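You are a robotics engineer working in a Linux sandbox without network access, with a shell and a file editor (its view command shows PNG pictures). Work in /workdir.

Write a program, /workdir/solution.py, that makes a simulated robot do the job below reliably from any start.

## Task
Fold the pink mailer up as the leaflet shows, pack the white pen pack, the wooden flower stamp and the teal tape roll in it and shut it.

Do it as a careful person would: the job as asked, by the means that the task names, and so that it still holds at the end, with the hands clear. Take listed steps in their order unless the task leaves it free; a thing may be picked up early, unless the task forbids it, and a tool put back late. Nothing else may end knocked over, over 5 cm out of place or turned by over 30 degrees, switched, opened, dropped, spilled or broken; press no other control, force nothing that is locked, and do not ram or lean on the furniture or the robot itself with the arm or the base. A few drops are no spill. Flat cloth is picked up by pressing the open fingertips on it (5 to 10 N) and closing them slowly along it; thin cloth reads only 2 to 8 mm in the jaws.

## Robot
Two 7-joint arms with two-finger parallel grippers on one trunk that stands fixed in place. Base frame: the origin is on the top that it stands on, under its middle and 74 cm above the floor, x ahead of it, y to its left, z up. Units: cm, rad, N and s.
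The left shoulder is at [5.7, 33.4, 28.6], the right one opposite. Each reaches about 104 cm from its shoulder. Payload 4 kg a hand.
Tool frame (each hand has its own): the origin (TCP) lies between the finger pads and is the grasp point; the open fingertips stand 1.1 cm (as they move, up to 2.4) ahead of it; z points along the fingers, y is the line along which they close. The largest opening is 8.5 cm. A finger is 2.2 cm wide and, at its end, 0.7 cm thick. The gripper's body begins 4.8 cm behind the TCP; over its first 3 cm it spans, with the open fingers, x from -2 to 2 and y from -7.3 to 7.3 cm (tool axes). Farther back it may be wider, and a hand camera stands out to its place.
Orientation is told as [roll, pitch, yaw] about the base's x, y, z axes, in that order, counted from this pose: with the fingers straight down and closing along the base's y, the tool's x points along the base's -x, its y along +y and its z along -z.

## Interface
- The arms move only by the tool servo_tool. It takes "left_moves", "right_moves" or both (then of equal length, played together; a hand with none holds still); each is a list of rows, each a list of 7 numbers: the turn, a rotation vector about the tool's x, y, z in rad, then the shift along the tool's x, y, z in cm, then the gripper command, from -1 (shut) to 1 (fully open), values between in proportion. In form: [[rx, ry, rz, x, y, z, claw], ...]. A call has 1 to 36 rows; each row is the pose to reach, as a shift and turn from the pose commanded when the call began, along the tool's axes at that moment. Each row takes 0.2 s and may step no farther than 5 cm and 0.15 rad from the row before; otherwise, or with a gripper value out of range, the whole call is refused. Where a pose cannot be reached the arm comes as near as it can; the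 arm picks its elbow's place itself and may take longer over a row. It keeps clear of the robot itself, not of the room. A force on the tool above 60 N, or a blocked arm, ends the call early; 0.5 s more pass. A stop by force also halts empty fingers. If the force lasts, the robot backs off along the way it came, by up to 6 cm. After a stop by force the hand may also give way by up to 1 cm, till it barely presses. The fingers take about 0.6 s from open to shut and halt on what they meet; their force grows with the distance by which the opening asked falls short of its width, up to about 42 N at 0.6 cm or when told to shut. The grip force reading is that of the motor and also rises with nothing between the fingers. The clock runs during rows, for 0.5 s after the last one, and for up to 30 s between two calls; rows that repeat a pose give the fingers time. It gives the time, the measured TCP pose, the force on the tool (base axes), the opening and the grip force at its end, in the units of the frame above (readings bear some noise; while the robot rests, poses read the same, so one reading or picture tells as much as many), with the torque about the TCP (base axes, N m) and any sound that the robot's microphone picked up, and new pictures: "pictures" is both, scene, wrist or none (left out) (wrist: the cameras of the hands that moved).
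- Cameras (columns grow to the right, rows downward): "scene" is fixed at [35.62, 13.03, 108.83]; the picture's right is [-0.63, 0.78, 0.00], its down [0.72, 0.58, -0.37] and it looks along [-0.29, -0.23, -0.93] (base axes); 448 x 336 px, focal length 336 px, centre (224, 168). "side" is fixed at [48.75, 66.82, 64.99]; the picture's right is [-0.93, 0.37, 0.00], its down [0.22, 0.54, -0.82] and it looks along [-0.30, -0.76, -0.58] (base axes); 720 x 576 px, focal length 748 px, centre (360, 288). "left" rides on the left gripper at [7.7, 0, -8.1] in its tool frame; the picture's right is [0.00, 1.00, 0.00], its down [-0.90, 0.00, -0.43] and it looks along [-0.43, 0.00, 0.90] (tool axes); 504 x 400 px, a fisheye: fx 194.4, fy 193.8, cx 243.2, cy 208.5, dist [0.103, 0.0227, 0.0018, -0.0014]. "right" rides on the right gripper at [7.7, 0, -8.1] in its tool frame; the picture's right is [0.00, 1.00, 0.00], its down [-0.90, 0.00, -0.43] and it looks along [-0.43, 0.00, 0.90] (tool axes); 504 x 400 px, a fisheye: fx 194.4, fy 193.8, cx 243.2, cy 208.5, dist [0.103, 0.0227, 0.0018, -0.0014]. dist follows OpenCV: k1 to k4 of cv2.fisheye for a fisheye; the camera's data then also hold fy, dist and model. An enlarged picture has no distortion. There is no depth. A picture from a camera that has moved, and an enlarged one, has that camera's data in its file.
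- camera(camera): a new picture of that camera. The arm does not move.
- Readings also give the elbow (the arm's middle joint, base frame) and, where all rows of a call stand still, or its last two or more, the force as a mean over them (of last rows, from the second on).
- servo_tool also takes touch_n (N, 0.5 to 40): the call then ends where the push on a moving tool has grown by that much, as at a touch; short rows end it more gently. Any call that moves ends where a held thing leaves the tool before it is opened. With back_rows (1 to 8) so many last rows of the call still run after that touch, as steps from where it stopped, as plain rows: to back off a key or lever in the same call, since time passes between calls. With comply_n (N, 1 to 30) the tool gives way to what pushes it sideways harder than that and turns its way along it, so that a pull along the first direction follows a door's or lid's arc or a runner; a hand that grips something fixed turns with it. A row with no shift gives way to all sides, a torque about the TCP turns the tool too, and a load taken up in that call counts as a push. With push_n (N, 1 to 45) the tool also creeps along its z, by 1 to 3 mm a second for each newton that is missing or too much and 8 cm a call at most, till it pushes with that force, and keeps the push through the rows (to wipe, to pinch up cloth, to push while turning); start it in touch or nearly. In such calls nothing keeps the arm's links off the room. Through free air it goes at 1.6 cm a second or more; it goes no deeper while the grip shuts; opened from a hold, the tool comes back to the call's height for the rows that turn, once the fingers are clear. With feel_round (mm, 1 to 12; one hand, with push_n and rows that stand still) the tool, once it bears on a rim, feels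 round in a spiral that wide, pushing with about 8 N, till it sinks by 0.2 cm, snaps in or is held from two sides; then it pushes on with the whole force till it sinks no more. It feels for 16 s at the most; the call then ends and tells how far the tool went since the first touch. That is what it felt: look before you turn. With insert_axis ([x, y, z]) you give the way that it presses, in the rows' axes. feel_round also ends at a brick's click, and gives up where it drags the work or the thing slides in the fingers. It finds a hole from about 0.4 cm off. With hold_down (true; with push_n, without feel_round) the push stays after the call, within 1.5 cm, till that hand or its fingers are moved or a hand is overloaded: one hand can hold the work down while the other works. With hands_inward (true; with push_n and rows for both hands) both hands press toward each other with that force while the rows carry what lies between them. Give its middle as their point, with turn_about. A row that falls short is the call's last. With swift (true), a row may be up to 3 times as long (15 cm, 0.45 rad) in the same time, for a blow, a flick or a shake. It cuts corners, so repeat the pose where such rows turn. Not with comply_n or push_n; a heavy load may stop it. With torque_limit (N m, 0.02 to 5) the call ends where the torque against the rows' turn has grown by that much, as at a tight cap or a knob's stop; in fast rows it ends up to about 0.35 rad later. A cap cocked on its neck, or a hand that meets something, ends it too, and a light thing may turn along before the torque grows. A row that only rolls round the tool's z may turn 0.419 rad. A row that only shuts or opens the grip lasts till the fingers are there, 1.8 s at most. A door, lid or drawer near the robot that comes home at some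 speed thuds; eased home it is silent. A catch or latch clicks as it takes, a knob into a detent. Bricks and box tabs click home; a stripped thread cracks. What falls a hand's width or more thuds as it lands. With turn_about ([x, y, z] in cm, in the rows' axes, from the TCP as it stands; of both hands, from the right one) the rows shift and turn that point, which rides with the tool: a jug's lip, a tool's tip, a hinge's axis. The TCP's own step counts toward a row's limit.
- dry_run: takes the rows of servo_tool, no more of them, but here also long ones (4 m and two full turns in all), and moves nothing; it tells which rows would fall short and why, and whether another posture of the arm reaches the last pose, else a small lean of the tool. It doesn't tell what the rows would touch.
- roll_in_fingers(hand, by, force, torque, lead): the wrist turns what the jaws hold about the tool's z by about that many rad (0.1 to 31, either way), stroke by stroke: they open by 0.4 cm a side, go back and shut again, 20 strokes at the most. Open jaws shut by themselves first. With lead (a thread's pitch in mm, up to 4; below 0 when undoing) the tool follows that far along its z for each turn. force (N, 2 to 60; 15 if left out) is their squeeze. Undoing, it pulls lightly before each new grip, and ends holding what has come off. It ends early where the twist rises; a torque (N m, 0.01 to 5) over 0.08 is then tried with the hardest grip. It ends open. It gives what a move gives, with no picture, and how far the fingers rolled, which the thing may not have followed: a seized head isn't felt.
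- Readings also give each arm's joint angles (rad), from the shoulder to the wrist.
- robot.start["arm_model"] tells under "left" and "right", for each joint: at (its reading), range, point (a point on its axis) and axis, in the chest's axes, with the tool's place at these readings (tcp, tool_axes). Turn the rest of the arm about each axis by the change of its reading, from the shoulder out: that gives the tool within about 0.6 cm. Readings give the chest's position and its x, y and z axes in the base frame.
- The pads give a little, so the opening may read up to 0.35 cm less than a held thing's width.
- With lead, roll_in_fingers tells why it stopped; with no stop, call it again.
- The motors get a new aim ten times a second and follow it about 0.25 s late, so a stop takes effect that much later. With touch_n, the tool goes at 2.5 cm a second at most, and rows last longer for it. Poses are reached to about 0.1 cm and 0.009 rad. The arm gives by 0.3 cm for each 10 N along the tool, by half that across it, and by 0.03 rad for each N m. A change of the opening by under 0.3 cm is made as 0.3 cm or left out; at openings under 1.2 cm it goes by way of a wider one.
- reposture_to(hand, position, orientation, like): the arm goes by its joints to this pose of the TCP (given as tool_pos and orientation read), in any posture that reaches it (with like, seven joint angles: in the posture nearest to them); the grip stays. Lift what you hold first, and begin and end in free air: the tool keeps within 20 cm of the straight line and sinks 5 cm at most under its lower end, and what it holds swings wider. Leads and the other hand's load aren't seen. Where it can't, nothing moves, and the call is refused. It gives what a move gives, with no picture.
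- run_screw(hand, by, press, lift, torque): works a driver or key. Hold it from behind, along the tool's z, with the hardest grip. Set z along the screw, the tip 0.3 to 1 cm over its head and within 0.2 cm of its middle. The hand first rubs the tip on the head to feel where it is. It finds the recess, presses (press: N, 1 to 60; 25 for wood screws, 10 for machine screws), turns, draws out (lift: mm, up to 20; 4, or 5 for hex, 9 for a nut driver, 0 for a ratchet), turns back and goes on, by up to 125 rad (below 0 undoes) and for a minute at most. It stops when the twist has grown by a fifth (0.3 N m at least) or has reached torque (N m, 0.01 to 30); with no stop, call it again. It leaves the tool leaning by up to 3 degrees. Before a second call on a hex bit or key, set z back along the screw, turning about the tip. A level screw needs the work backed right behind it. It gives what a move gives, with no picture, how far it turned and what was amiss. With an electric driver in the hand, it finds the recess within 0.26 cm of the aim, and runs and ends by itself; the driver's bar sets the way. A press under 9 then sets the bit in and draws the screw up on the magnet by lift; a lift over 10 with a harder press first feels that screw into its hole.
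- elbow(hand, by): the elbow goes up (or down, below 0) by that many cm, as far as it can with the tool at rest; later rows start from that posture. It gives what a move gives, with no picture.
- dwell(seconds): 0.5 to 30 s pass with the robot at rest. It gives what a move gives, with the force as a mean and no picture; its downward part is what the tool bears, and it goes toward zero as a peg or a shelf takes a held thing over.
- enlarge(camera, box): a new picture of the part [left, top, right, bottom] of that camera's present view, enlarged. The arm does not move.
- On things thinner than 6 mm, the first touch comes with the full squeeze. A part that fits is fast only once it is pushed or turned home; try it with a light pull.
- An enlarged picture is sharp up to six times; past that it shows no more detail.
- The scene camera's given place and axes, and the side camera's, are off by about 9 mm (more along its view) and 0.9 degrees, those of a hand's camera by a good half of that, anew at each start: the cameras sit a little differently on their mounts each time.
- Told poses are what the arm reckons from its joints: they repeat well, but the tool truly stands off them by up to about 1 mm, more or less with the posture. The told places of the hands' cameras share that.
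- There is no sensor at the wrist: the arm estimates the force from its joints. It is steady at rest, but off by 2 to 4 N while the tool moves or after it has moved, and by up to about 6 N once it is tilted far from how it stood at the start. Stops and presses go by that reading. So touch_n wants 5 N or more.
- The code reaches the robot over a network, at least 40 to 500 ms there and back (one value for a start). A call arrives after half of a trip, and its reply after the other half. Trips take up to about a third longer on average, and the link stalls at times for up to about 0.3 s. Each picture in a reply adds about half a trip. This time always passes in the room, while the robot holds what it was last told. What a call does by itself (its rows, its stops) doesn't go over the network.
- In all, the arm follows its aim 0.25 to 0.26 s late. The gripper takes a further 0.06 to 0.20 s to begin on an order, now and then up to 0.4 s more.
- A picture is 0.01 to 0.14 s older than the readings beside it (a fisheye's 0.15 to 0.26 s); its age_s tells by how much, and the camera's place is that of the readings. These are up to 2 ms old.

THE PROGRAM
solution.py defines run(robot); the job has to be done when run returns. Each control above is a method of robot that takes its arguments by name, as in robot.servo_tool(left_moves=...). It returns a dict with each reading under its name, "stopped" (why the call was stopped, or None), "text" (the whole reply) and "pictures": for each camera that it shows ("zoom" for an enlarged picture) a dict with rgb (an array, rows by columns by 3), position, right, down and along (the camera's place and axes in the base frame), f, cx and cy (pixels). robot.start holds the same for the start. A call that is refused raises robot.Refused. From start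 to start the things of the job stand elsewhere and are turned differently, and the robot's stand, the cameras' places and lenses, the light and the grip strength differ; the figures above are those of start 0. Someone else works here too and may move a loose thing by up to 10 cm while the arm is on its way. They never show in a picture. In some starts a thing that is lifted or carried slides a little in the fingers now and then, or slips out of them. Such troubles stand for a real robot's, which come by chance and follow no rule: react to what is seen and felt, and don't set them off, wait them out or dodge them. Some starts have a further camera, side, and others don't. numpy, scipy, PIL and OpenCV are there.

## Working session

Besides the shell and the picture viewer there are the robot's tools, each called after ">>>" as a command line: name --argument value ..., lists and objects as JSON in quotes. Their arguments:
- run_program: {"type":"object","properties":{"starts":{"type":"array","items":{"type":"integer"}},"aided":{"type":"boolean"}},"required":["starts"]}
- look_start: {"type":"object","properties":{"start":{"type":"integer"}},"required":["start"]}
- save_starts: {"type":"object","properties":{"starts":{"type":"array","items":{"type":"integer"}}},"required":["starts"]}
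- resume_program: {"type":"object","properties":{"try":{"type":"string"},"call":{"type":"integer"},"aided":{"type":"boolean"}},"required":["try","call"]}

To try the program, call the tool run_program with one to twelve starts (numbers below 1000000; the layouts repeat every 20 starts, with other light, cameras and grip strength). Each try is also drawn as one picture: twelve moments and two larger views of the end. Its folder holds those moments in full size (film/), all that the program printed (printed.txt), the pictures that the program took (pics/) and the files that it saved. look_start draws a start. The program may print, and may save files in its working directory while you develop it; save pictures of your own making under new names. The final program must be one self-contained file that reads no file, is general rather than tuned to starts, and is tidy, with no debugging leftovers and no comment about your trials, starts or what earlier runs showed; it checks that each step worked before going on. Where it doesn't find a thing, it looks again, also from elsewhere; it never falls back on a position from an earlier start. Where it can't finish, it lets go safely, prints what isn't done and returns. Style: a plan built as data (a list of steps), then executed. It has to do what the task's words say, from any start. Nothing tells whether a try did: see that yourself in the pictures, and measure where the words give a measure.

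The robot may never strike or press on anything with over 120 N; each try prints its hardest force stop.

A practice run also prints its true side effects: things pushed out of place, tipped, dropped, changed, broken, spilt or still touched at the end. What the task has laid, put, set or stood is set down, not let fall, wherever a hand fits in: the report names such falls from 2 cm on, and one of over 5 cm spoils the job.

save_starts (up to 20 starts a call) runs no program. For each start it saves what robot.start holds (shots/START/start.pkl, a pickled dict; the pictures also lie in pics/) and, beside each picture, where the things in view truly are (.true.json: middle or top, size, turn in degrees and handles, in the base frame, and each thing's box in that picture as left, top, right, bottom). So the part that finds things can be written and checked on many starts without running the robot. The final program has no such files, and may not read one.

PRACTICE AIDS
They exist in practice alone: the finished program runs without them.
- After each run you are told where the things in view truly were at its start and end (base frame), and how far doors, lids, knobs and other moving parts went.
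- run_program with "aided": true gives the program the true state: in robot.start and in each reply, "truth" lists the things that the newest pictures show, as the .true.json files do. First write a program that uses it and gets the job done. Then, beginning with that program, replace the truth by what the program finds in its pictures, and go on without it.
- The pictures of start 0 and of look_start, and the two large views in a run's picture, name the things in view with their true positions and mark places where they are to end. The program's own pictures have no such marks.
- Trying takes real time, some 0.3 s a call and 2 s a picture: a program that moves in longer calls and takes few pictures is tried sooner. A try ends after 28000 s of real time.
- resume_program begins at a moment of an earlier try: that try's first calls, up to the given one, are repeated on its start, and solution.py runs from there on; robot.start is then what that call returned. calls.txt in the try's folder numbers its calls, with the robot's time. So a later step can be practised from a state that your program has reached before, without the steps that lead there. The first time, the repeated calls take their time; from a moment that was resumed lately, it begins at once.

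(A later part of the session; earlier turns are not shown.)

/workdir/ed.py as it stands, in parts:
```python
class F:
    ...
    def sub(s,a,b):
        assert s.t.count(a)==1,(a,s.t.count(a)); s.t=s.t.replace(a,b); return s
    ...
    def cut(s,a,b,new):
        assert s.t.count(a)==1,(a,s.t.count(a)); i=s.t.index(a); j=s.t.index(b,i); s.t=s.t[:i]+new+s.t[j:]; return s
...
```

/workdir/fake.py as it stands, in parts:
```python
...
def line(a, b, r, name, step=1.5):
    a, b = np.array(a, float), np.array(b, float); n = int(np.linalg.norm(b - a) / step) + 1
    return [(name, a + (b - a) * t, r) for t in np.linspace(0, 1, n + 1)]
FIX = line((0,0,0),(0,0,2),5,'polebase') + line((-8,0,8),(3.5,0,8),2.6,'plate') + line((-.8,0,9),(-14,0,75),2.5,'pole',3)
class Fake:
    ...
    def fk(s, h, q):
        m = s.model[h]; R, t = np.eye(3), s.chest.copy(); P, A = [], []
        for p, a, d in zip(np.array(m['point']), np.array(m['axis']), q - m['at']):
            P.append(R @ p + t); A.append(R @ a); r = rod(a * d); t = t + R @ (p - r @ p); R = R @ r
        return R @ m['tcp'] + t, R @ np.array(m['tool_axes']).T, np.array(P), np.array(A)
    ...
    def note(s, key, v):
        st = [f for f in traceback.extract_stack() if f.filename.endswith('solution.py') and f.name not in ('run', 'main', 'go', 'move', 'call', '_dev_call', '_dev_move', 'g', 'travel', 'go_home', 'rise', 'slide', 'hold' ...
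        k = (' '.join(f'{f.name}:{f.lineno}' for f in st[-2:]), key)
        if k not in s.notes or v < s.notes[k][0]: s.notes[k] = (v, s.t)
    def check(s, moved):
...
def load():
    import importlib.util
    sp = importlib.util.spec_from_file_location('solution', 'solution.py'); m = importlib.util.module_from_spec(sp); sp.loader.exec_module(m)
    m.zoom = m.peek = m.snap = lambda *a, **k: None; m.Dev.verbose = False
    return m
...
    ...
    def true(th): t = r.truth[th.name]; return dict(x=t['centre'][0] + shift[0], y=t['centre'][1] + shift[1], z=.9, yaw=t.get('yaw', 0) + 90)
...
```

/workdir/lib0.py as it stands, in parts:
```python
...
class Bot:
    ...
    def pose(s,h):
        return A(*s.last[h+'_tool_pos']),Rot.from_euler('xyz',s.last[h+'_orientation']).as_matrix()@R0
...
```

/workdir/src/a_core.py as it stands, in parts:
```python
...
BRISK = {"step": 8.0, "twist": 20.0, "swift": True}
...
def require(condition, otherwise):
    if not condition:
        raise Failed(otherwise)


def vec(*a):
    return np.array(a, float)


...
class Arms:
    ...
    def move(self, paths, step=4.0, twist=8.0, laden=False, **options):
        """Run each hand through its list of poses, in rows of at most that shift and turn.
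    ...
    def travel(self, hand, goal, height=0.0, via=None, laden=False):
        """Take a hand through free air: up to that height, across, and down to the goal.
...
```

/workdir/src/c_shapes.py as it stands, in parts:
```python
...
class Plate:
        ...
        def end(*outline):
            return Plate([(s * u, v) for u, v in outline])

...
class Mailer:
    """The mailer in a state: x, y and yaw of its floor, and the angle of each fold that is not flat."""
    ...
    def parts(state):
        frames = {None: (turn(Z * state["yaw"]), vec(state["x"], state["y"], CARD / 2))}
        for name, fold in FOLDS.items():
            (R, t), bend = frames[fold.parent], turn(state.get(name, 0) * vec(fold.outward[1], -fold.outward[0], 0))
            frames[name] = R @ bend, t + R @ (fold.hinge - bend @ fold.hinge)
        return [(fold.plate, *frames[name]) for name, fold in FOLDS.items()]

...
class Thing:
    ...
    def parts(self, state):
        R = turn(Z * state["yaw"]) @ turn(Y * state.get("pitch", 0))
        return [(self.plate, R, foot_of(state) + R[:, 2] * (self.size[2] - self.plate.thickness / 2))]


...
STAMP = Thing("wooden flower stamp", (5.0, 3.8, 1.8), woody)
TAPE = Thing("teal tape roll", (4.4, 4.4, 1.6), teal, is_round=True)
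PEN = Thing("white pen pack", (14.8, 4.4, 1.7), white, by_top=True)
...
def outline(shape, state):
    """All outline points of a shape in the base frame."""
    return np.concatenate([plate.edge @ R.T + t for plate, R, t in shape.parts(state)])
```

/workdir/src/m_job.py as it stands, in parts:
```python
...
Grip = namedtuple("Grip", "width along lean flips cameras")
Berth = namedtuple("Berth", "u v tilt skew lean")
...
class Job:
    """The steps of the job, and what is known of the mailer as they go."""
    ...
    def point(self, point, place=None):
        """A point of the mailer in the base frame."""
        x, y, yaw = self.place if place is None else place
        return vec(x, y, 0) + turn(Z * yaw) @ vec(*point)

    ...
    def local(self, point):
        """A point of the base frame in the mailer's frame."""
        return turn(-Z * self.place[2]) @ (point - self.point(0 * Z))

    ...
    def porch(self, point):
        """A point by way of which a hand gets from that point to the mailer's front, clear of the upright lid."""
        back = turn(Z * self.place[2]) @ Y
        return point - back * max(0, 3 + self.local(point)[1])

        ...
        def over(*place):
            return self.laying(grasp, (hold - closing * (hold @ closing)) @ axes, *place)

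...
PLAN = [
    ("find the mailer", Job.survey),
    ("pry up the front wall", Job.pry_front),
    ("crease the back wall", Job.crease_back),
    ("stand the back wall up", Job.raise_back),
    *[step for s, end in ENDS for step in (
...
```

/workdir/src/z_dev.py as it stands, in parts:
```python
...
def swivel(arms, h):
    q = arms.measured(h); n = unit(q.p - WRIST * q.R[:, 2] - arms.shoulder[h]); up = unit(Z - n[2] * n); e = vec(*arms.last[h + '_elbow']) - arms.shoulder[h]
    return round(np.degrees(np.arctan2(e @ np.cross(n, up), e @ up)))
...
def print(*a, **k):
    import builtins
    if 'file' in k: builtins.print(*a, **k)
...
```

```bash
cd /workdir && cat src/z_dev.py; cat fake.py; cat k1.py; cat build.sh rs.py sum.sh st.sh
```

```text
# ================================================================ DEV ONLY
import time as _time, traceback as _tb
np.set_printoptions(suppress=True, precision=2, linewidth=220)
_log = open('log.txt', 'w')
def log(*a): print(*a, file=_log, flush=True)
class Dev:
    T = {}; fresh = {}; n = 0; job = None; verbose = True; tag = ''
    @classmethod
    def upd(c, r):
        t = r.get('truth')
        if t:
            if isinstance(t, dict): t = t['things']
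            c.fresh = {th['name']: th for th in t}; c.watch(r); c.T.update(c.fresh); c.seen.update(c.fresh)
    held = {}
    @classmethod
    def watch(c, r):
        if 'left_tool_pos' not in r: r = c.job.arms.last if c.job else None
        for k in ('white pen pack', 'wooden flower stamp', 'teal tape roll', 'order board', 'yellow t-shirt', 'pink mailer'):
            if r is None or k not in c.fresh or k not in c.T: continue
            t = c.fresh[k]; p = vec(*t['centre']); d = p - c.T[k]['centre']; short = k.split()[-2]
            h = min(HANDS, key=lambda h: np.linalg.norm(p - r[h + '_tool_pos'])); far = np.linalg.norm(p - r[h + '_tool_pos'])
            if k == 'pink mailer':
                if np.linalg.norm(d) > 1.5 and not (c.job.pinching or c.job.pressing): log(f'EVENT #{c.n} {short} moved {d} hand {far:.0f} off')
            elif k != 'order board' and far < 7 and 3.5 < r[h + '_gripper_width'] < 5.3 and r[h + '_grip_force'] > 8:
                loc = (p - r[h + '_tool_pos']) @ Rotation.from_euler('xyz', r[h + '_orientation']).as_matrix() @ DOWN
                if k in c.held and np.linalg.norm(loc - c.held[k]) > .25: log(f'EVENT #{c.n} {short} slid {loc - c.held[k]} tilt {t["tilt"]}')
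                c.held[k] = loc
            else:
                was = c.held.pop(k, None)
                if np.linalg.norm(d) > .5 and not (c.job.pinching and np.linalg.norm(p[:2] - c.T['pink mailer']['centre'][:2]) < 12): log(f'EVENT #{c.n} {short} {"moved" if was is None else "let go"} {d} to z {p[2]:.1f} yaw {wrap(t["yaw"] - c.T[k]["yaw"]):.0f} tilt {t["tilt"]} hand {far:.0f} off')
    @classmethod
    def box(c):
        m = c.T['pink mailer']; a = m['yaw']; est = []
        for k, off in (('front wall', 180), ('back wall', 0)):
            if 'pink mailer ' + k in c.fresh:
                a2 = azimuth(c.fresh['pink mailer ' + k]['axis']); est.append((a2 - a + 90) % 180 - 90)
        if est: a += .6 * np.mean(est)
        return vec(*m['centre'][:2], a)
    @classmethod
    def angles(c):
        return ' '.join(f"{''.join(w[0] for w in k.split()[2:])}={v['now']:.0f}" for k, v in sorted(c.fresh.items()) if 'now' in v and abs(v['now']) > 1.5)
_call = Arms.call
def _dev_call(self, name, **kw):
    Dev.n += 1; r = _call(self, name, **kw); Dev.upd(r)
    j = Dev.job
    if name == 'reposture_to': log(f"#{Dev.n} {r['time_s']:.0f}s rep", kw['hand'], np.abs(vec(*r[kw['hand'] + '_joint angles']) - kw['like']).max().round(2), r['stopped'] or '')
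    if name in ('servo_tool', 'dwell') and j is not None and (Dev.verbose and not Dev.quiet or r['stopped'] or 'out of reach' in r['text']):
        s = f"#{Dev.n} {r['time_s']:.0f}s"
        for h in HANDS:
            if h + '_moves' in kw or name == 'dwell':
                q = self.measured(h); M = turn(Z * j.place[2]); p = M.T @ (q.p + reach(q.gap) * q.R[:, 2] - vec(*j.place[:2], 0)); F = M.T @ self.force(h)
                s += f" {h[0].upper()}({p[0]:.1f},{p[1]:.1f},{p[2]:.1f}|{q.gap:.1f}) F({F[0]:.0f},{F[1]:.0f},{F[2]:.0f})"
        if 'pink mailer' in Dev.fresh:
            d = Dev.box() - j.place; d[:2] = (turn(Z * j.place[2]).T @ vec(*d[:2], 0))[:2]
            s += f" d({d[0]:.1f},{d[1]:.1f},{d[2]:.0f}|{Dev.T['pink mailer']['tilt']})"
            a = Dev.angles().split(); old = getattr(Dev, 'old', []); Dev.old = a
            s += ' ' + ' '.join([x for x in a if x not in old] + [x.split('=')[0] + '-' for x in old if x.split('=')[0] not in [y.split('=')[0] for y in a]])
        ex = [l for l in r['text'].split('\n') if not l.startswith(('stops so far', 'left_', 'right_', 'time_s', 'chest', 'left joints', 'right joints'))]
        if ex: s += ' >> ' + ' | '.join(ex)[:130]
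        log(s)
    return r
Arms.call = _dev_call
def snap(job, cam='side'):
    if cam in job.arms.robot.start.get('pictures', {}) or True:
        try: job.arms.call('camera', camera=cam)
        except Exception as e: log('snap', e)
def zoom(job, cam='side', half=20, z=6):
    try:
        c = Dev.cams.get(cam) or job.arms.call('camera', camera=cam)['pictures'][cam]; Dev.cams[cam] = c
        d = vec(*job.place[:2], z) - c['position']; k = c['f'] / (d @ c['along']); x, y = c['cx'] + k * (d @ c['right']), c['cy'] + k * (d @ c['down'])
        H, W = c['rgb'].shape[:2]
        job.arms.call('enlarge', camera=cam, box=[int(max(0, x - k * half)), int(max(0, y - k * half * .8)), int(min(W, x + k * half)), int(min(H, y + k * half * .8))])
    except Exception as e: log('zoom', e)
Dev.cams = {}
def which(robot):
    c = robot.start.get('pictures', {}).get('scene')
    if c is None: c = robot.camera(camera='scene')['pictures']['scene']; Dev.n += 1
    return STARTS.get((round(float(c['f']), 1), round(float(c['position'][0]), 1)), -1)
Dev.quiet = False
def _quiet(f):
    def g(*a, **k):
        old = Dev.quiet; Dev.quiet = True
        try: return f(*a, **k)
        finally: Dev.quiet = old
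    return g
Arms.travel = _quiet(Arms.travel)
def swivel(arms, h):
    q = arms.measured(h); n = unit(q.p - WRIST * q.R[:, 2] - arms.shoulder[h]); up = unit(Z - n[2] * n); e = vec(*arms.last[h + '_elbow']) - arms.shoulder[h]
    return round(np.degrees(np.arctan2(e @ np.cross(n, up), e @ up)))
def dev_project(c, P):
    d = P - c['position']; x, y, z = d @ c['right'], d @ c['down'], d @ c['along']
    if c.get('model') == 'fisheye':
        r = np.hypot(x, y) + 1e-9; t = np.arctan2(r, z); k = c['dist']; td = t * (1 + k[0] * t**2 + k[1] * t**4 + k[2] * t**6 + k[3] * t**8)
        return np.stack([c['cx'] + c['f'] * td * x / r, c['cy'] + c['fy'] * td * y / r], -1)
    return np.stack([c['cx'] + c['f'] * x / z, c['cy'] + c['f'] * y / z], -1)
def peek(job, cam, point, half=6):
    try:
        c = Dev.cams.get(cam) or job.arms.call('camera', camera=cam)['pictures'][cam]
        if cam not in HANDS: Dev.cams[cam] = c
        P = vec(*job.place[:2], 0) + turn(Z * job.place[2]) @ vec(*point)
        x, y = dev_project(c, P); k = c['f'] / np.linalg.norm(P - c['position']) * half; H, W = c['rgb'].shape[:2]
        x, y = np.clip(x, k, W - k), np.clip(y, .8 * k, H - .8 * k)
        job.arms.call('enlarge', camera=cam, box=[int(x - k), int(y - .8 * k), int(x + k), int(y + .8 * k)])
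    except Exception as e: log('peek', e)

import pickle as _pk
def tname(k):
    if isinstance(k, str): return 'pink mailer ' + {'front': 'front wall', 'back': 'back wall', 'lid': 'lid', 'flap': 'tuck flap'}[k]
    return 'pink mailer ' + ('right ' if k[1] > 0 else 'left ') + {'outer': 'outer wall', 'top': 'wall top', 'inner': 'inner wall', 'wing': 'lid wing'}.get(k[0], k[0])
_look = Eyes.look
def _dev_look(self, *a, **k):
    Dev.seen = {}; Dev.views = _look(self, *a, **k); return Dev.views
Eyes.look = _dev_look
Dev.seen = {}; Dev.keep = True
def _record(kind, *info):
    if not Dev.keep: return
    V = [(CAMERAS[v.index], {**v.picture, 'rgb': cv2.imencode('.jpg', np.asarray(v.picture['rgb']), [1, 95, 7, 0x111111])[1]}, v.mount) for v in Dev.views]
    j = Dev.job
    _pk.dump(dict(views=V, info=info, truth=Dev.seen, T=Dev.T, errors=j.eyes.errors, state=dict(j.state), step=Dev.tag, hands={h: tuple(j.arms.measured(h)) for h in HANDS}), open(f'o{Dev.n:03d}_{kind}.pkl', 'wb'))
Dev.record = _record
_observe = Job.observe
def _dev_observe(self, expected=(), *a, **k):
    before = dict(self.state); t0 = _time.process_time(); f = None
    try: f = _observe(self, expected, *a, **k)
    finally: _record('box', before, dict(expected), a, k, bool(self.pressing or self.pinching))
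    s = f'  see#{Dev.n} n={f.support} {_time.process_time() - t0:.1f}s'
    if 'pink mailer' in Dev.seen:
        Dev.fresh = Dev.seen; d = self.place - Dev.box(); s += f' err({d[0]:.2f},{d[1]:.2f},{wrap(d[2]):.1f})'
        if apart(self.place, Dev.box()) > .3: s += ' POSE!'
    else: s += f' at {self.place}'
    for k, v in self.state.items():
        if k in ('x', 'y', 'yaw'): continue
        t = Dev.seen.get(tname(k), {}).get('now'); short = ''.join(w[0] for w in tname(k).split()[2:])
        if k in dict(expected) or t is not None and abs(t - v) > 4 and k[0] not in ('top', 'inner') or t is None and abs(before.get(k, 0) - v) > 5: s += f' {short}={v:.0f}~{f.doubt.get(k, 0):.0f}/' + ('?' if t is None else f'{t:.0f}')
    log(s)
    return f
Job.observe = _dev_observe
def dump(j):
    return _pk.dumps(dict(job={k: v for k, v in vars(j).items() if k not in ('arms', 'eyes', 'unpacked', 'tried', 'carrying')}, left=len(j.unpacked), errors=j.eyes.errors, trust=j.eyes.trust, aim={h: tuple(q) for h, q in j.arms.aim.items()}, T=Dev.T))

def print(*a, **k):
    import builtins
    if 'file' in k: builtins.print(*a, **k)
    else: log('RETRY', *a, '|', ' '.join(l for l in Dev.job.arms.last['text'].split('\n') if not l.startswith(('left_', 'right_', 'time_s', 'chest')))[:150])
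def _err(thing, s):
    t = Dev.T.get(thing.name)
    if t is None: return f'at {foot_of(s)} {s["yaw"]:.0f}'
    d = foot_of(s) - t['centre'] + Z * thing.size[2] / 2
    return f"err({d[0]:.1f},{d[1]:.1f},{d[2]:.1f},{0 if thing is TAPE else (s['yaw'] - t['yaw']) % 180 - 90:.0f})" + ('' if thing.name in Dev.seen else ' stale')
_spot = Eyes.spot
def _dev_spot(self, views, thing, state, radius, *a):
    s = _spot(self, views, thing, state, radius, *a); Dev.record('item' if radius < 20 else 'look', thing.name, dict(state), *a)
    log(f'  spot#{Dev.n} {thing.name.split()[-2]} r{radius} c={certainty(views, thing, s):.1f}', _err(thing, s)); return s
Eyes.spot = _dev_spot
def _held_log(thing, hand, hold, grip, before, after):
    j = Dev.job; t = Dev.T.get(thing.name); q = j.arms.measured(hand); s = f'  held {hand} slid {(foot_of(after) - foot_of(before)) @ grip.R} pitch {after["pitch"] - before["pitch"]:.0f}'
    if t: s += f" err {(hold - Z * thing.size[2] / 2) @ grip.R - (j.point(j.where(hand)) - t['centre']) @ q.R}"
    log(s)
def _in_box(thing, state):
    j = Dev.job; s = f'  INBOX {thing.name.split()[-2]} seen {j.local(foot_of(state))}'
    if 'pink mailer' in Dev.T:
        b = Dev.box()
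        for th in BERTHS:
            t = Dev.T[th.name]; p = turn(-Z * b[2]) @ (t['centre'] - vec(*b[:2], th.size[2] / 2))
            if abs(p[0]) < 10 and (th is thing or thing is PEN): s += f" {th.name.split()[-2]}{p} a{(t['yaw'] - b[2]) % 180 - 90:.0f} t{t['tilt']}"
    log(s)
Dev.held_log, Dev.in_box = _held_log, _in_box
"""Kinematic stand-in for the robot: reach, joint limits and clearances."""
import pickle, sys, json, glob, traceback, numpy as np, cv2
from scipy.spatial.transform import Rotation
DOWN = np.diag([-1., 1, -1])
rod = lambda v: cv2.Rodrigues(np.asarray(v, float))[0]
def line(a, b, r, name, step=1.5):
    a, b = np.array(a, float), np.array(b, float); n = int(np.linalg.norm(b - a) / step) + 1
    return [(name, a + (b - a) * t, r) for t in np.linspace(0, 1, n + 1)]
FIX = line((0,0,0),(0,0,2),5,'polebase') + line((-8,0,8),(3.5,0,8),2.6,'plate') + line((-.8,0,9),(-14,0,75),2.5,'pole',3)
class Fake:
    class Refused(Exception): pass
    def __init__(s, n, margin=1.0):
        st = pickle.load(open(f'shots/{n}/start.pkl', 'rb')); s.model = st['arm_model']; s.chest = np.array(st['chest position'])
        s.truth = {}
        for f in glob.glob(f'shots/{n}/pics/*.true.json'):
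            t = json.load(open(f)); t = t['things'] if isinstance(t, dict) else t
            s.truth.update({x['name']: x for x in t})
        if 'order board' not in s.truth: a, b = s.truth['white pen pack'], s.truth['teal tape roll']; s.truth['order board'] = {'name': 'order board', 'yaw': a['yaw'], 'centre': list(.6 * np.array(a['centre']) + .4 * np.array(b['centre']) - (0, .6, 0)), 'size': [13, 33, .9]}
        s.q = {h: np.array(st[h + '_joint angles']) for h in ('left', 'right')}; s.gap = {h: 8.5 for h in s.q}; s.t = 0; s.margin = margin
        s.cmd = {h: s.fk(h, s.q[h])[:2] for h in s.q}; s.start = {**st, **s.reply()}; s.notes = {}; s.diag = n % 20 in (2, 12, 15, 18); s.calls = 0; s.extra = None
    def fk(s, h, q):
        m = s.model[h]; R, t = np.eye(3), s.chest.copy(); P, A = [], []
        for p, a, d in zip(np.array(m['point']), np.array(m['axis']), q - m['at']):
            P.append(R @ p + t); A.append(R @ a); r = rod(a * d); t = t + R @ (p - r @ p); R = R @ r
        return R @ m['tcp'] + t, R @ np.array(m['tool_axes']).T, np.array(P), np.array(A)
    def ik(s, h, p, R, q):
        lim = np.array(s.model[h]['range'])
        for _ in range(25):
            p0, R0, P, A = s.fk(h, q); e = np.r_[(p - p0) / 30, Rotation.from_matrix(R @ R0.T).as_rotvec()]
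            if np.abs(e).max() < 3e-4: break
            J = np.vstack([np.cross(A, p0 - P).T / 30, A.T]); d = J.T @ np.linalg.solve(J @ J.T + 1e-4 * np.eye(6), e)
            stuck = ((q <= lim[:, 0]) & (d < 0)) | ((q >= lim[:, 1]) & (d > 0))
            if stuck.any(): J[:, stuck] = 0; d = J.T @ np.linalg.solve(J @ J.T + 1e-3 * np.eye(6), e)
            q = np.clip(q + d * min(1, .2 / np.abs(d).max()), lim[:, 0], lim[:, 1])
        return q, np.abs(e).max() * 30
    def balls(s, h):
        p, R, P, A = s.fk(h, s.q[h]); g = s.gap[h] / 2; tip = np.interp(s.gap[h], [0, 4, 8.5], [2.4, 2.2, 1.1]); L = []
        for k in (1, -1):
            L += line((0, k * (g + .3), tip - .8), (0, k * (g + 1.2), -2.5), .9, 'finger') + line((0, k * (g * .7 + 1.8), -2.8), (0, k * (4.7 + g * .25), -6.2), 1.6, 'knuckle')
        L += line((0, 0, -8.3), (0, 0, -12), 3.75, 'body') + line((0, 0, -14), (0, 0, -31), 4.5, 'body', 2.5) + [('camera', np.array([8.2, 0, -10.1]), 2.1), ('box', np.array([-3.3, 0, -10.6]), 2.)] + line((6.3, -3, -18), (6.3, 3, -18), 2.2, 'white')
        L = [(n, p + R @ c, r) for n, c, r in L]
        return L + line(P[5], P[3], 4.5, 'forearm', 3) + line(P[3], P[1], 4.7, 'upper', 3)
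    def note(s, key, v):
        st = [f for f in traceback.extract_stack() if f.filename.endswith('solution.py') and f.name not in ('run', 'main', 'go', 'move', 'call', '_dev_call', '_dev_move', 'g', 'travel', 'go_home', 'rise', 'slide', 'hold', 'release', '<lambda>', 'execute', 'attempt', 'steps', 'approach', 'press', 'withdraw')]
        k = (' '.join(f'{f.name}:{f.lineno}' for f in st[-2:]), key)
        if k not in s.notes or v < s.notes[k][0]: s.notes[k] = (v, s.t)
    def check(s, moved):
        B = {h: s.balls(h) for h in s.q}
        def pair(a, b, ta, tb):
            d = np.linalg.norm(np.array([x[1] for x in a])[:, None] - np.array([x[1] for x in b]), axis=2) - np.array([x[2] for x in a])[:, None] - np.array([x[2] for x in b])
            i, k = np.unravel_index(d.argmin(), d.shape)
            if d[i, k] < s.margin: s.note(f'{ta}.{a[i][0]}~{tb}.{b[k][0]}', d[i, k])
        pair(B['left'], B['right'], 'L', 'R')
        for h in moved:
            H = h[0].upper(); pair(B[h], FIX, H, '')
            hand = [b for b in B[h] if b[0] not in ('forearm', 'upper')]
            pair(hand, line((6, 33, 0), (6, 33, 28), 4.8, 'base', 3) + line((6, -33, 0), (6, -33, 28), 4.8, 'base', 3) + [b for b in B[h] if b[0] == 'upper'], H, '')
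            lim = np.array(s.model[h]['range']); room = np.degrees(np.minimum(s.q[h] - lim[:, 0], lim[:, 1] - s.q[h]))
            for i in np.flatnonzero(room < [8, 8, 8, 1.5, 8, 5, 8]): s.note(f'{H} joint{i + 1}', room[i])
            bd = s.truth['order board']; M = rod([0, 0, -np.radians(bd['yaw'])])
            for n, c, r in hand:
                on = c[0] < (49 + .81 * c[1] if s.diag else 38)
                if n != 'finger' and on and c[2] - r < .5: s.note(f'{H}.{n}~table', c[2] - r)
                e = np.abs(M @ (c - np.r_[bd['centre'][:2], 0])) - np.r_[np.array(bd['size'][:2]) / 2 - 1.5, 2.8]; d = np.linalg.norm(np.maximum(e, 0)) - r
                if d < .5 and not getattr(s, 'picking', False): s.note(f'{H}.{n}~board', d)
            w = min((c[1] + 72 + c[0]) * .707 - r if s.diag else c[1] + 72 - r for n, c, r in B[h])
            if w < 6: s.note(f'{H}~wall', w)
            if s.extra: s.extra(s, H, hand)
    def reply(s, text=''):
        r = {'time_s': s.t, 'stopped': None, 'text': text, 'truth': list(s.truth.values()), 'chest position': s.chest}
        for h in s.q:
            p, R, P, A = s.fk(h, s.q[h])
            r.update({h + '_tool_pos': p, h + '_orientation': Rotation.from_matrix(R @ DOWN).as_euler('xyz'), h + '_gripper_width': s.gap[h], h + '_wrist_force': [0, 0, 0], h + '_elbow': P[3], h + '_joint angles': s.q[h], h + '_grip_force': 0})
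        return r
    def servo_tool(s, **kw):
        hands = [h for h in s.q if h + '_moves' in kw]; c0 = dict(s.cmd); s.calls += 1
        for i in range(len(kw[hands[0] + '_moves'])):
            for h in hands:
                row = np.array(kw[h + '_moves'][i]); p, R = c0[h]; s.cmd[h] = (p + R @ row[3:6], R @ rod(row[:3])); s.gap[h] = (row[6] + 1) * 4.25
                s.q[h], e = s.ik(h, *s.cmd[h], s.q[h])
                if e > .2: s.note(f'{h} REACH', -e)
            s.t += .2; s.check(hands)
        s.t += 1.0
        return s.reply()
    def reposture_to(s, hand, position, orientation, like):
        s.cmd[hand] = (np.array(position), Rotation.from_euler('xyz', orientation).as_matrix() @ DOWN)
        s.q[hand], e = s.ik(hand, *s.cmd[hand], np.array(like)); s.t += 9; s.check([hand]); s.note(f'{hand} reposture', 0)
        if e > .2: s.note(f'{hand} REACH', -e)
        return s.reply()
    def dwell(s, seconds): s.t += seconds + .5; return s.reply()
    def camera(s, **k): return s.reply()
def load():
    import importlib.util
    sp = importlib.util.spec_from_file_location('solution', 'solution.py'); m = importlib.util.module_from_spec(sp); sp.loader.exec_module(m)
    m.zoom = m.peek = m.snap = lambda *a, **k: None; m.Dev.verbose = False
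    return m
def trial(m, n, fn, quiet=False, place=None, shift=(0, 0)):
    r = Fake(n); m.Dev.T = {}; m.Dev.upd(r.start); j = m.Job(r); m.Dev.job = j; j.state.update(zip(('x', 'y', 'yaw'), m.Dev.box() if place is None else place))
    def observe(expected=(), **k):
        j.state.update(dict(expected))
        if ('back ear', 1) in dict(expected): j.state['back'] = 78
    j.observe = observe; j.eyes.look = lambda *a, **k: []; m.Dev.keep = False; m.require = lambda *a: None
    def true(th): t = r.truth[th.name]; return dict(x=t['centre'][0] + shift[0], y=t['centre'][1] + shift[1], z=.9, yaw=t.get('yaw', 0) + 90)
    def seek(th): j.arms.travel('left', m.ROUND[0], 16); return {t: true(t) for t in j.unpacked}
    class V: picture = dict(rgb=0, position=(0, 0, 0), right=m.X, down=m.Y, along=m.Z); mount = np.eye(3)
    def track(hand, th, st, *a): st['z'] = .9; return 0, V
    j.seek = seek; j.track = track; j.gripped = lambda *a: True; j.eyes.glance = lambda h: V; j.eyes.fit = lambda v, t, s, *a: m.Fit(s, 0, 0, 0, 0)
    m.Dev.held_log = m.Dev.in_box = lambda *a: None
    fn(j); r.job = j
    if not quiet:
        print(f'start {n}: {r.t:.0f}s {r.calls} calls', sum('reposture' in k for w, k in r.notes), 'rep')
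        for (w, k), (v, t) in r.notes.items():
            if 'reposture' not in k: print(f'  {t:4.0f} {w} {k} {v:.1f}')
    return r
from fake import *
from collections import defaultdict
m=load()
def f(j):
    j.arms.robot.picking=True
    for what,a,*args in m.PLAN[:int(sys.argv[1])]: a(j,*args)
D=defaultdict(dict); T=[]; G=[]
for n in sys.argv[2:]:
    r=trial(m,int(n),f,quiet=True); T.append(round(r.t)); G.append(r.job.tried)
    for (w,k),(v,t) in r.notes.items():
        if 'reposture' not in k and (v<.5 or 'wall' in k or 'joint' in k): key=(w.split(':')[0],k); D[key][n]=min(round(float(v),1),D[key].get(n,99))
print(T)
for k,d in D.items(): print(k, d if len(d)<7 else f'{len(d)} starts min {min(d.values())} at {min(d,key=d.get)}')
print([''.join(g.hand[0] for g in x) for x in G])
cat src/a_core.py $(ls src/[b-y]_*.py) src/z_dev.py src/zz_run.py main.py > solution.py && python3 -c "import ast;ast.parse(open('solution.py').read())"
"""python3 rs.py TRY STEP [LAST]: write main.py that resumes before that step"""
import sys,glob,os
f=sorted(glob.glob(f'runs/{sys.argv[1]}*/s{int(sys.argv[2]):02d}_*.state'))[0]; n=int(f.split('_')[-1][:-6])
open('main.py','w').write(f"SAVED={open(f,'rb').read()!r}\nN0={n}; FIRST={sys.argv[2]}; LAST={sys.argv[3] if len(sys.argv)>3 else 99}\n"+(open(sys.argv[4]).read() if len(sys.argv)>4 else ''))
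os.system('sh build.sh'); print(f.split('/')[1],n)
date; for d in runs/$1*; do echo "${d#runs/} $(grep '^==' $d/log.txt | tail -1) $(grep real $d/log.txt | cut -c1-9)"; awk '/^==/{s=$2} /FAIL|RETRY/{print "  " s, $0}' $d/log.txt | sed 's/RETRY Trying again: //; s/stops so far.*//; s/ \[(.*//' | cut -c1-${2:-110}; done
# sh st.sh RUN STEP [chars]
awk -v k=$2 '/^==/{on=($2==k)} on' runs/$1*/log.txt | sed 's/ | .*joints allow.*//' | cut -c1-${3:-150}
```

```bash
cd /workdir && cat tab.py; python3 tab.py 059; ls runs | tail -5; sh st.sh 060_start301 8 200 | tail -22; cat ed.py
```

```text
import re,glob,sys
for f in sorted(glob.glob(f'runs/{sys.argv[1]}*/log.txt')):
    S={}; step=0; out=''; on=False
    for l in open(f):
        if l.startswith('=='):
            if out: print(f[5:-8],step,out)
            step=l.split()[1]; out=''; on=False
        if not l.startswith('#'):
            if 'RETRY' in l and out: out+='\n      again '; on=False
            continue
        for k,v in re.findall(r' (\w+)=(-?\d+)',l): S[k]=v
        if step in('8','13'):
            e='r' if step=='8' else 'l'
            m=re.search(('L' if step=='8' else 'R')+r'\(([-\d.]+),([-\d.]+),([-\d.]+)\|([\d.]+)\) F\((.*?),(.*?),(.*?)\)',l)
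            if m and .5<float(m[4])<1.8 and 'left the' not in l:
                if not on: out+=f"bw{S.get('bw')} fw{S.get('fw')} t{S.get(e+'wt')} i{S.get(e+'iw')} g{m[4]} {re.search(r'd[(].*?[)]',l)[0] if ' d(' in l else ''}:"; on=True
                out+=f" {m[3]}/{m[7]}"
            if 'click' in l or (on and out[-1]!='!' and int(S.get(e+'wt',0))>77): out+=' CLICK!' if 'CLICK' not in out.split('again')[-1] else ''
059_start300 8 bw82 fw90 t69 i111 g1.0 d(0.1,0.1,0|1): 2.5/-9 1.8/9 CLICK! 1.6/10 1.4/11
059_start300 13 bw89 fw91 t70 i110 g1.0 d(-0.0,0.1,-0|1): 2.6/-4 2.0/23 CLICK!
059_start301 8 bw84 fw90 t69 i108 g1.2 d(0.1,0.1,0|1): 2.6/-4 1.6/5 1.5/10 1.4/15 1.4/21 1.4/25 1.3/36
      again bw82 fw89 t69 i110 g1.0 d(0.1,-0.0,0|1): 2.6/-5 1.7/5 1.5/9 1.5/15 1.4/20 1.4/24 1.4/30 1.3/36
059_start301 13 bw80 fw90 t69 i109 g1.1 d(-0.2,-0.1,-1|2): 2.6/-3 1.5/12 1.5/19 1.4/26 1.4/32
      again bw81 fw89 t69 i110 g1.1 d(-0.1,0.2,-2|1): 2.6/1 1.5/8 1.5/17 1.4/23 1.4/31 1.3/40
      again bw81 fw89 t69 i109 g1.1 d(-0.2,0.2,-2|1): 2.6/0 1.5/10 1.5/17 1.4/23 1.4/38
059_start302 8 bw84 fw89 t69 i110 g1.0 d(-0.1,-0.2,-0|1): 2.6/-3 1.6/8 1.5/12 1.4/18 1.2/18 CLICK!
059_start302 13 bw89 fw90 t69 i109 g1.1 d(-0.2,0.1,-1|1): 2.6/-7 1.6/8 1.5/15 1.5/22 1.4/30 1.3/39
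      again bw89 fw90 t69 i109 g1.1 d(-0.3,0.2,-2|1): 2.6/-5 1.5/8 1.5/16 1.4/21 1.4/28 1.4/38
059_start303 8 bw81 fw89 t73 i107 g1.0 d(-0.0,-0.3,-0|2): 2.7/-2 1.5/6 1.4/9 CLICK! 1.3/12
059_start303 13 bw89 fw90 t69 i109 g1.1 d(-0.0,0.2,-1|0): 2.7/-4 1.6/8 1.5/16 1.4/25 1.4/31 1.3/40
      again bw89 fw91 t69 i110 g1.1 d(-0.1,-0.0,-1|1): 2.6/-4 CLICK! 1.4/6
059_start304 8 bw84 fw90 t70 i110 g0.9 d(0.0,0.0,0|1): 2.6/-6 CLICK! 1.4/4
059_start305 8 bw84 fw90 t71 i109 g1.0 d(-0.0,0.1,1|1): 2.6/-3 1.5/6 CLICK!
059_start306 8 bw84 fw90 t69 i109 g1.1 d(0.1,0.2,0|1): 2.6/-3 1.5/5 1.5/10 1.4/16 1.4/20 1.4/25 1.3/31 1.3/35
      again bw83 fw90 t70 i110 g1.0 d(0.1,0.2,-0|1): 2.6/-4 1.5/6 CLICK! 1.3/9
059_start307 8 bw83 fw90 t69 i109 g1.1 d(0.2,0.3,1|1): 2.5/-4 1.5/5 1.5/10 1.5/15 1.4/20 1.4/26 1.3/30 1.3/37
      again bw81 fw90 t69 i109 g1.0 d(0.1,0.0,-0|1): 2.6/-3 1.5/6 1.5/11 1.4/15 1.4/20 1.3/27 1.3/31 1.3/38
059_start308 8 bw84 fw90 t69 i109 g1.1 d(0.0,0.2,1|1): 2.6/-4 1.7/8 1.5/11 1.4/16 1.4/21 1.4/27 1.3/35
      again bw82 fw91 t69 i109 g1.1 d(0.1,0.3,1|2): 2.6/-4 1.6/8 1.5/10 1.4/17 1.4/22 1.3/29 1.3/36
059_start310 8 bw83 fw90 t71 i109 g1.0 d(0.1,0.2,0|1): 2.6/-3 CLICK! 1.4/7
059_start310 13 bw89 fw90 t69 i108 g1.2 d(0.0,0.1,0|1): 2.7/-2 1.5/10 1.5/17 1.4/23 1.4/32 1.3/38
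      again bw89 fw90 t69 i109 g1.1 d(-0.1,0.2,-0|2): 2.7/-3 1.5/10 1.4/17 1.4/23 1.3/31 1.3/38
059_start306
059_start307
059_start308
059_start310
060_start301
#142 257s L(22.9,-0.5,2.3|0.0) F(-1,-1,-1) d(-0.4,-0.0,-1|8) rfe-
#143 259s R(-6.2,-5.1,3.9|0.3) F(-2,-1,3) d(-0.1,0.0,-1|0) riw=7 row=12 rwt=8 low- lwt-
  see#147 n=677 1.8s err(0.05,0.04,0.5) row=15~0/12
#148 265s L(15.1,-0.5,9.2|7.3) F(-1,-1,1) d(-0.0,-0.1,-0|0) rbe=89 rfe=92 riw=4 row=74 rwt=5 l-
#149 266s L(11.0,-0.5,8.7|7.3) F(-1,0,-0) d(-0.0,0.0,-0|0) rbe=90 riw=7 row=90 rwt=8
#150 268s L(7.0,-0.5,5.8|7.4) F(0,-1,0) d(-0.0,0.0,-0|0) l=2 rbe=91 riw=12 rwt=66 lbe-
#151 270s L(7.0,-0.6,5.0|6.3) F(-2,1,0) d(-0.0,0.0,-0|0) bw=84 rbe=90 riw=9 rwt=90
#152 271s L(7.2,0.0,4.3|5.2) F(-2,-2,1) d(-0.1,0.1,0|0) rbe=89 riw=27 row=89 rwt=93 l-
#153 272s L(7.6,0.6,3.6|3.9) F(-4,-1,2) d(-0.1,0.1,0|0) riw=47
#154 273s L(8.0,1.4,2.9|2.9) F(-3,-1,-1) d(-0.0,0.0,0|0) rfe=90 riw=63 rwt=94
#155 274s L(8.2,2.2,2.2|2.7) F(-1,-1,5) d(-0.0,0.0,-0|0) lbe=-15 riw=72 row=90 rwt=92
#156 276s L(9.0,2.2,2.6|1.2) F(-2,-2,-4) d(0.1,0.1,0|1) rbe=90 riw=108 rwt=69
#157 278s L(8.9,2.2,1.6|1.1) F(-1,-2,5) d(-0.0,0.0,-0|0) rwt=70
#158 279s L(8.9,2.2,1.5|1.1) F(-1,-1,7) d(-0.0,0.0,-0|0) riw=109 rwt=69
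#159 280s L(8.9,2.2,1.5|1.0) F(-0,-0,11) d(-0.0,0.0,-0|0) riw=110
#160 281s L(8.9,2.2,1.5|1.0) F(1,1,17) d(-0.0,0.0,-0|0) 
#161 283s L(9.0,2.2,1.5|1.0) F(-1,-2,-1) d(-0.0,0.0,-0|0) riw=105 rwt=74
#162 284s L(9.0,2.2,1.5|0.9) F(-1,-1,-0) d(-0.0,0.0,-0|0) rwt=75
#163 285s L(8.9,2.2,1.3|0.9) F(5,2,22) d(-0.0,0.0,-0|0) riw=95 rwt=85 >> heard: click
#164 286s L(9.0,2.2,2.3|3.0) F(-1,-2,-1) d(-0.0,-0.1,-0|0) bw=88 rbe=89 riw=92 rwt=87
#165 287s L(9.0,2.2,10.3|3.0) F(-1,-1,-1) d(-0.0,0.0,-0|0) bw-
  see#169 n=467 2.0s err(-0.03,0.07,0.6) rfe=94~4/90 row=88~0/90
class F:
    def __init__(s,n): s.n='/workdir/src/'+n+'.py'; s.t=open(s.n).read()
    def sub(s,a,b):
        assert s.t.count(a)==1,(a,s.t.count(a)); s.t=s.t.replace(a,b); return s
    def all(s,a,b):
        assert a in s.t,a; s.t=s.t.replace(a,b); return s
    def cut(s,a,b,new):
        assert s.t.count(a)==1,(a,s.t.count(a)); i=s.t.index(a); j=s.t.index(b,i); s.t=s.t[:i]+new+s.t[j:]; return s
    def __enter__(s): return s
    def __exit__(s,e,*a):
        if not e: open(s.n,'w').write(s.t)
```

```bash
cd /workdir && python3 - <<'E'
import json,glob
t=json.load(open(sorted(glob.glob('shots/0/pics/*scene*.true.json'))[0]))
t=t['things'] if isinstance(t,dict) else t
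for x in t:
    if x['name'] in('pink mailer','white pen pack','teal tape roll','wooden flower stamp') or 'leaf' in x['name']: print(x)
E
ls runs/054_start9 | head -20; ls start0 start0/pics
```

```text
{'name': 'pink mailer', 'centre': [10.1, -16.1, 0.2], 'size': [18.6, 10.3, 0.3], 'yaw': 94.0, 'tilt': 0, 'foot_top_z': [0.0, 0.3], 'box': [165, 157, 227, 211]}
{'name': 'white pen pack', 'centre': [5.1, 19.5, 1.8], 'size': [4.4, 14.8, 1.7], 'yaw': 92.0, 'tilt': 0, 'foot_top_z': [0.9, 2.6], 'box': [273, 214, 310, 260]}
{'name': 'wooden flower stamp', 'centre': [18.0, 17.9, 1.8], 'size': [3.8, 5.0, 1.8], 'yaw': -178.0, 'tilt': 0, 'foot_top_z': [0.9, 2.7], 'box': [253, 256, 274, 277]}
{'name': 'teal tape roll', 'centre': [25.5, 21.7, 1.7], 'size': [4.4, 4.4, 1.6], 'yaw': 92.0, 'tilt': 0, 'foot_top_z': [0.9, 2.5], 'box': [251, 287, 267, 303]}
calls.txt
film
film.png
log.txt
o006_box.pkl
o014_box.pkl
o019_box.pkl
o025_box.pkl
o035_box.pkl
o051_box.pkl
o057_box.pkl
o068_box.pkl
o077_box.pkl
o083_box.pkl
o096_box.pkl
o103_box.pkl
o111_box.pkl
o119_box.pkl
o127_box.pkl
o134_box.pkl
start0:
pics

start0/pics:
000_left.json
000_left.png
000_right.json
000_right.png
000_scene.json
000_scene.png
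000_side.json
000_side.png
```

View /workdir/start0/pics/000_side.png

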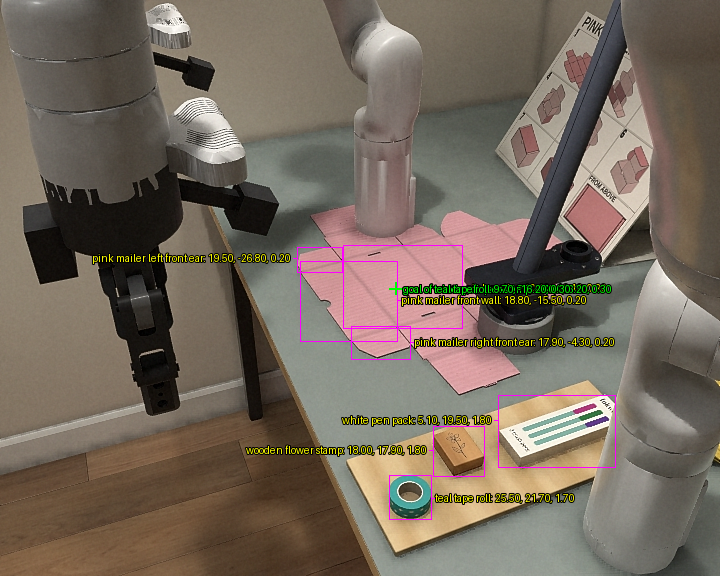

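```bash
cd /workdir && grep -h INBOX runs/059*/log.txt | cut -c1-190; sh st.sh 059_start304 17 170 | tail -22; sh sum.sh 059_start30[45]
```

```text
  INBOX flower seen [2.69 2.88 0.3 ] flower[2.6  2.85 0.3 ] a0 t0
  INBOX tape seen [-3.22  2.64  0.26] tape[-3.04  2.72  0.3 ] a67 t0
  INBOX pen seen [ 0.35 -2.27  0.32] flower[5.26 3.15 0.3 ] a0 t0 tape[-1.35  3.01  0.3 ] a66 t0 pen[ 0.33 -2.18  0.35] a3 t0
  INBOX flower seen [2.74 2.6  0.58] flower[2.68 2.64 0.3 ] a0 t0
  INBOX tape seen [-3.59  2.5   0.31] tape[-3.67  2.49  0.3 ] a7 t0
  INBOX pen seen [ 0.21 -1.65  0.33] flower[4.4  2.77 0.3 ] a5 t0 tape[-3.57  2.47  0.3 ] a6 t0 pen[ 0.23 -1.73  0.35] a5 t0
  INBOX flower seen [ 2.81  3.09 -0.12] flower[2.74 3.02 0.3 ] a2 t0
  INBOX tape seen [-3.28  2.9   0.12] tape[-3.31  2.87  0.3 ] a-68 t0
  INBOX flower seen [2.79 3.4  0.33] flower[2.72 3.04 0.3 ] a1 t0
  INBOX tape seen [-3.12  2.55  0.36] tape[-3.13  2.65  0.3 ] a68 t0
  INBOX pen seen [ 0.29 -1.83  0.24] flower[4.76 2.86 0.3 ] a-1 t0 tape[-1.95  2.89  0.3 ] a68 t0 pen[ 0.38 -1.8   0.35] a1 t0
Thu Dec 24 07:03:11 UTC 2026
059_start304 == 10 fold in the second front ear #179 300s real 1299
  10 the ear stands out | right joints allow a turn about the tool's z of: [5.236, -3.84]
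  10 the ear stands out | right joints allow a turn about the tool's z of: [5.236, -3.84]
  10 the ear stands out | right joints allow a turn about the tool's z of: [5.236, -3.84]
  10 FAIL Failed('the ear stands out')
059_start305 == 10 fold in the second front ear #177 286s real 1216
  10 the ear stands out | right joints allow a turn about the tool's z of: [5.236, -3.84]
  10 the ear stands out | right joints allow a turn about the tool's z of: [5.236, -3.84]
  10 the ear stands out | right joints allow a turn about the tool's z of: [5.236, -3.84]
  10 FAIL Failed('the ear stands out')
```

```bash
cd /workdir && cp -r src v/src_bak3 && python3 - <<'E'
from ed import F
with F('a_core') as f:
    f.sub("def travel(self, hand, goal, height=0.0, via=None, laden=False):","def travel(self, hand, goal, height=0.0, laden=False):")
    f.sub("""        between = [] if via is None else [end._replace(p=vec(*via[:2], end.p[2]))]
        return self.move({hand: [start, *between, end, goal]}, **({"laden": True} if laden else BRISK))
""","""        self.move({hand: [start, end, goal]}, **({"laden": True} if laden else BRISK))
""")
with F('m_job') as f:
    f.sub("((0.6, 1.2), (0.6, 0.9), (0.6, 0.6), (1, 0.6), (0.5, 0.6), (0.5, 0.2), (1, 0.2))","((0.4, 1.2), (0.4, 0.8), (1, 0.8), (0.4, 0.5), (0.4, 0.1), (1, 0.1), (0.4, -0.2))")
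    f.sub("""and ("click" in self.arms.heard or creased), ""","""and "click" in self.arms.heard, """)
    f.cut("GRIPS = {STAMP","\n\ndef polar","""GRIPS = {PEN: Grip(4.4, 6.1, 0, (0, 180), (0, 180)),
         STAMP: Grip(5.0, 0, -15, (0, 180), [270]),
         TAPE: Grip(4.4, 0, -15, range(0, 360, 15), [270])}
BERTHS = {PEN: Berth(-0.25, -1.6, -13, 2, 9), STAMP: Berth(3.3, 2.85, -14, 0, 0), TAPE: Berth(-3.5, 2.65, 13, 0, 0)}
""")
    f.cut("    def porch(self","    def gripped",'''    def porch(self, pose):
        """A pose by way of which a hand gets from that one to the mailer's front, clear of the upright lid."""
        u, v, _ = self.local(pose.p)
        return pose._replace(p=self.point((u, min(v, -8), 15)))

''')
    f.sub("""        self.arms.travel(hand, above, 15, self.porch(above.p))
""","""        for pose in (self.porch(above), above):
            self.arms.travel(hand, pose, 15)
""")
    f.sub("""        self.arms.travel(hand, over(-1, 9, berth.lean), 14, self.porch(grip.p), laden=True)
""","""        for pose in (self.porch(grip), over(-8, 9, berth.lean), over(-1, 9, berth.lean)):
            self.arms.travel(hand, pose, pose.p[2], laden=True)
""")
    f.sub("""                self.arms.travel(hand, grip._replace(p=grip.p + 2.5 * Z), 14, self.porch(grip.p), laden=True)
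""","""                for pose in (self.porch(self.arms.aim[hand]), self.porch(grip), grip._replace(p=grip.p + 2.5 * Z)):
                    self.arms.travel(hand, pose, 15, laden=True)
""")
    f.sub("ground + 0.5, width)","ground + 0.6, width)")
    f.sub("require(best.support > 150,","require(best.support > 100,")
E
cat > k2.py <<'E'
"""clearance of hands + carried thing from the mailer during free moves of the packing steps"""
from fake import *
import fake
from collections import defaultdict
m=load()
def rep(s, hand, position, orientation, like):
    q0=s.q[hand].copy(); r=_rep(s,hand,position,orientation,like); q1=s.q[hand].copy()
    for t in np.linspace(0,1,12): s.q[hand]=q0+(q1-q0)*t; s.check([hand])
    return r
_rep=Fake.reposture_to; Fake.reposture_to=rep
def f(j):
    r=j.arms.robot; r.picking=True; cur={}
    lay=m.Job.lay
    def mylay(th,st,*a): cur['P']=np.r_[m.outline(th,st)*(1,1,0)+(0,0,.9),m.outline(th,st)*(1,1,0)+(0,0,2.6)]; lay(j,th,st,*a)
    j.lay=mylay
    def extra(s,H,hand):
        if not any(x.name in('travel','go_home','reposture') for x in traceback.extract_stack()): return
        M=np.concatenate([np.r_[p.edge,p.face,p.edge.mean(0)*.5+p.edge*.5]@R.T+t for p,R,t in m.Mailer.parts(j.state)])
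        B=list(hand)
        if j.carrying and j.carrying[0][0]==H.lower():
            h,th,g=j.carrying; p,R=s.fk(h,s.q[h])[:2]; B+=[('thing',c,0.1) for c in (cur['P']-g.p)@g.R@R.T+p]
            for n,c,rr in FIX+line((6,33,0),(6,33,28),4.8,'base',3):
                d=min(np.linalg.norm(b[1]-c) for b in B if b[0]=='thing')-rr
                if d<1.5: s.note(f'{H}.thing~{n}',d)
        for n,c,rr in B:
            d=np.linalg.norm(M-c,axis=1).min()-rr
            if d<1.5: s.note(f'{H}.{n}~mailer',d)
    for k,(what,a,*args) in enumerate(m.PLAN[:18]):
        if k==15: r.notes.clear(); r.extra=extra; r.check=lambda h:Fake.check(r,h)
        if k==0: r.check=lambda h:None
        a(j,*args)
D=defaultdict(dict); G=[]
for n in sys.argv[1:]:
    r=trial(m,int(n),f,quiet=True); G.append(''.join(g.hand[0] for g in r.job.tried)+str(sum('reposture' in k and 'lay' in w for w,k in r.notes)))
    for (w,k),(v,t) in r.notes.items():
        if 'reposture' not in k: key=(w,k); D[key][n]=min(round(float(v),1),D[key].get(n,99))
for k,d in D.items(): print(k, d if len(d)<7 else f'{len(d)} starts min {min(d.values())} at {min(d,key=d.get)}')
print(G)
E
sh build.sh; python3 k2.py $(seq 0 19)
```

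```text
('pack:1010 lay:1052', 'R.thing~mailer') 16 starts min 1.5 at 0
('pack:1010 lay:1052', 'R.knuckle~mailer') 16 starts min 0.8 at 0
('pack:1010 lay:1052', 'R.finger~mailer') {'0': 1.2, '3': 1.2, '8': 1.2}
('pack:1010 lay:1052', 'L.finger~mailer') 20 starts min 1.2 at 0
('pack:1010 lay:1052', 'L.thing~mailer') {'2': 1.5, '12': 1.5, '15': 1.5, '18': 1.5}
('pack:1010 lay:1052', 'L.knuckle~mailer') {'2': 0.8, '12': 0.8, '15': 0.8, '18': 0.8}
('pack:1010 pick:1020', 'R.knuckle~.base') {'14': 0.9}
('pack:1010 lay:1052', 'R.knuckle~.base') {'14': 0.9}
['rrl1', 'rll0', 'lll0', 'rrl1', 'rll1', 'rll1', 'rll0', 'rll1', 'rrl1', 'rll0', 'rll1', 'rll1', 'lll0', 'rll1', 'rll0', 'lll0', 'rll1', 'rll0', 'lll0', 'rll1']
```

```bash
cd /workdir && python3 - <<'E'
from ed import F
with F('a_core') as f:
    f.sub("if abs(roll) > 120 or abs(roll) > 35 and not low < self.swivel(hand) + 0.42 * roll < high:","if abs(roll) > 120 or abs(roll) > 35 and not laden and not low < self.swivel(hand) + 0.42 * roll < high:")
E
sh build.sh; (python3 k2.py $(seq 0 19) > v/k2.txt &  python3 k1.py 30 $(seq 0 19) > v/k1.txt; wait); cat v/k2.txt v/k1.txt
```

```text
('pack:1010 lay:1052', 'R.thing~mailer') 16 starts min 1.5 at 0
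('pack:1010 lay:1052', 'R.knuckle~mailer') 16 starts min 0.8 at 0
('pack:1010 lay:1052', 'R.finger~mailer') {'0': 1.2, '3': 1.2, '8': 1.2}
('pack:1010 lay:1052', 'L.finger~mailer') 20 starts min 1.2 at 0
('pack:1010 lay:1052', 'L.thing~mailer') {'2': 1.5, '12': 1.5, '15': 1.5, '18': 1.5}
('pack:1010 lay:1052', 'L.knuckle~mailer') {'2': 0.8, '12': 0.8, '15': 0.8, '18': 0.8}
('pack:1010 pick:1020', 'R.knuckle~.base') {'14': 0.9}
('pack:1010 lay:1052', 'R.knuckle~.base') {'14': 0.9}
['rrl1', 'rll0', 'lll0', 'rrl1', 'rll1', 'rll1', 'rll0', 'rll1', 'rrl1', 'rll0', 'rll1', 'rll1', 'lll0', 'rll1', 'rll0', 'lll0', 'rll1', 'rll0', 'lll0', 'rll1']
[627, 612, 592, 606, 623, 623, 613, 623, 627, 614, 623, 623, 594, 623, 613, 592, 624, 614, 574, 623]
('pry_front', 'L.camera~R.knuckle') 20 starts min 0.1 at 0
('crease_back', 'L.body~R.knuckle') 20 starts min 0.3 at 0
('hold_front', 'R joint6') 18 starts min 4.9 at 1
('pry_front', 'L.camera~R.body') 9 starts min 0.4 at 2
('pry_front', 'R joint4') {'3': 0.2}
['rrl', 'rll', 'lll', 'rrl', 'rll', 'rll', 'rll', 'rll', 'rrl', 'rll', 'rll', 'rll', 'lll', 'rll', 'rll', 'lll', 'rll', 'rll', 'lll', 'rll']
```

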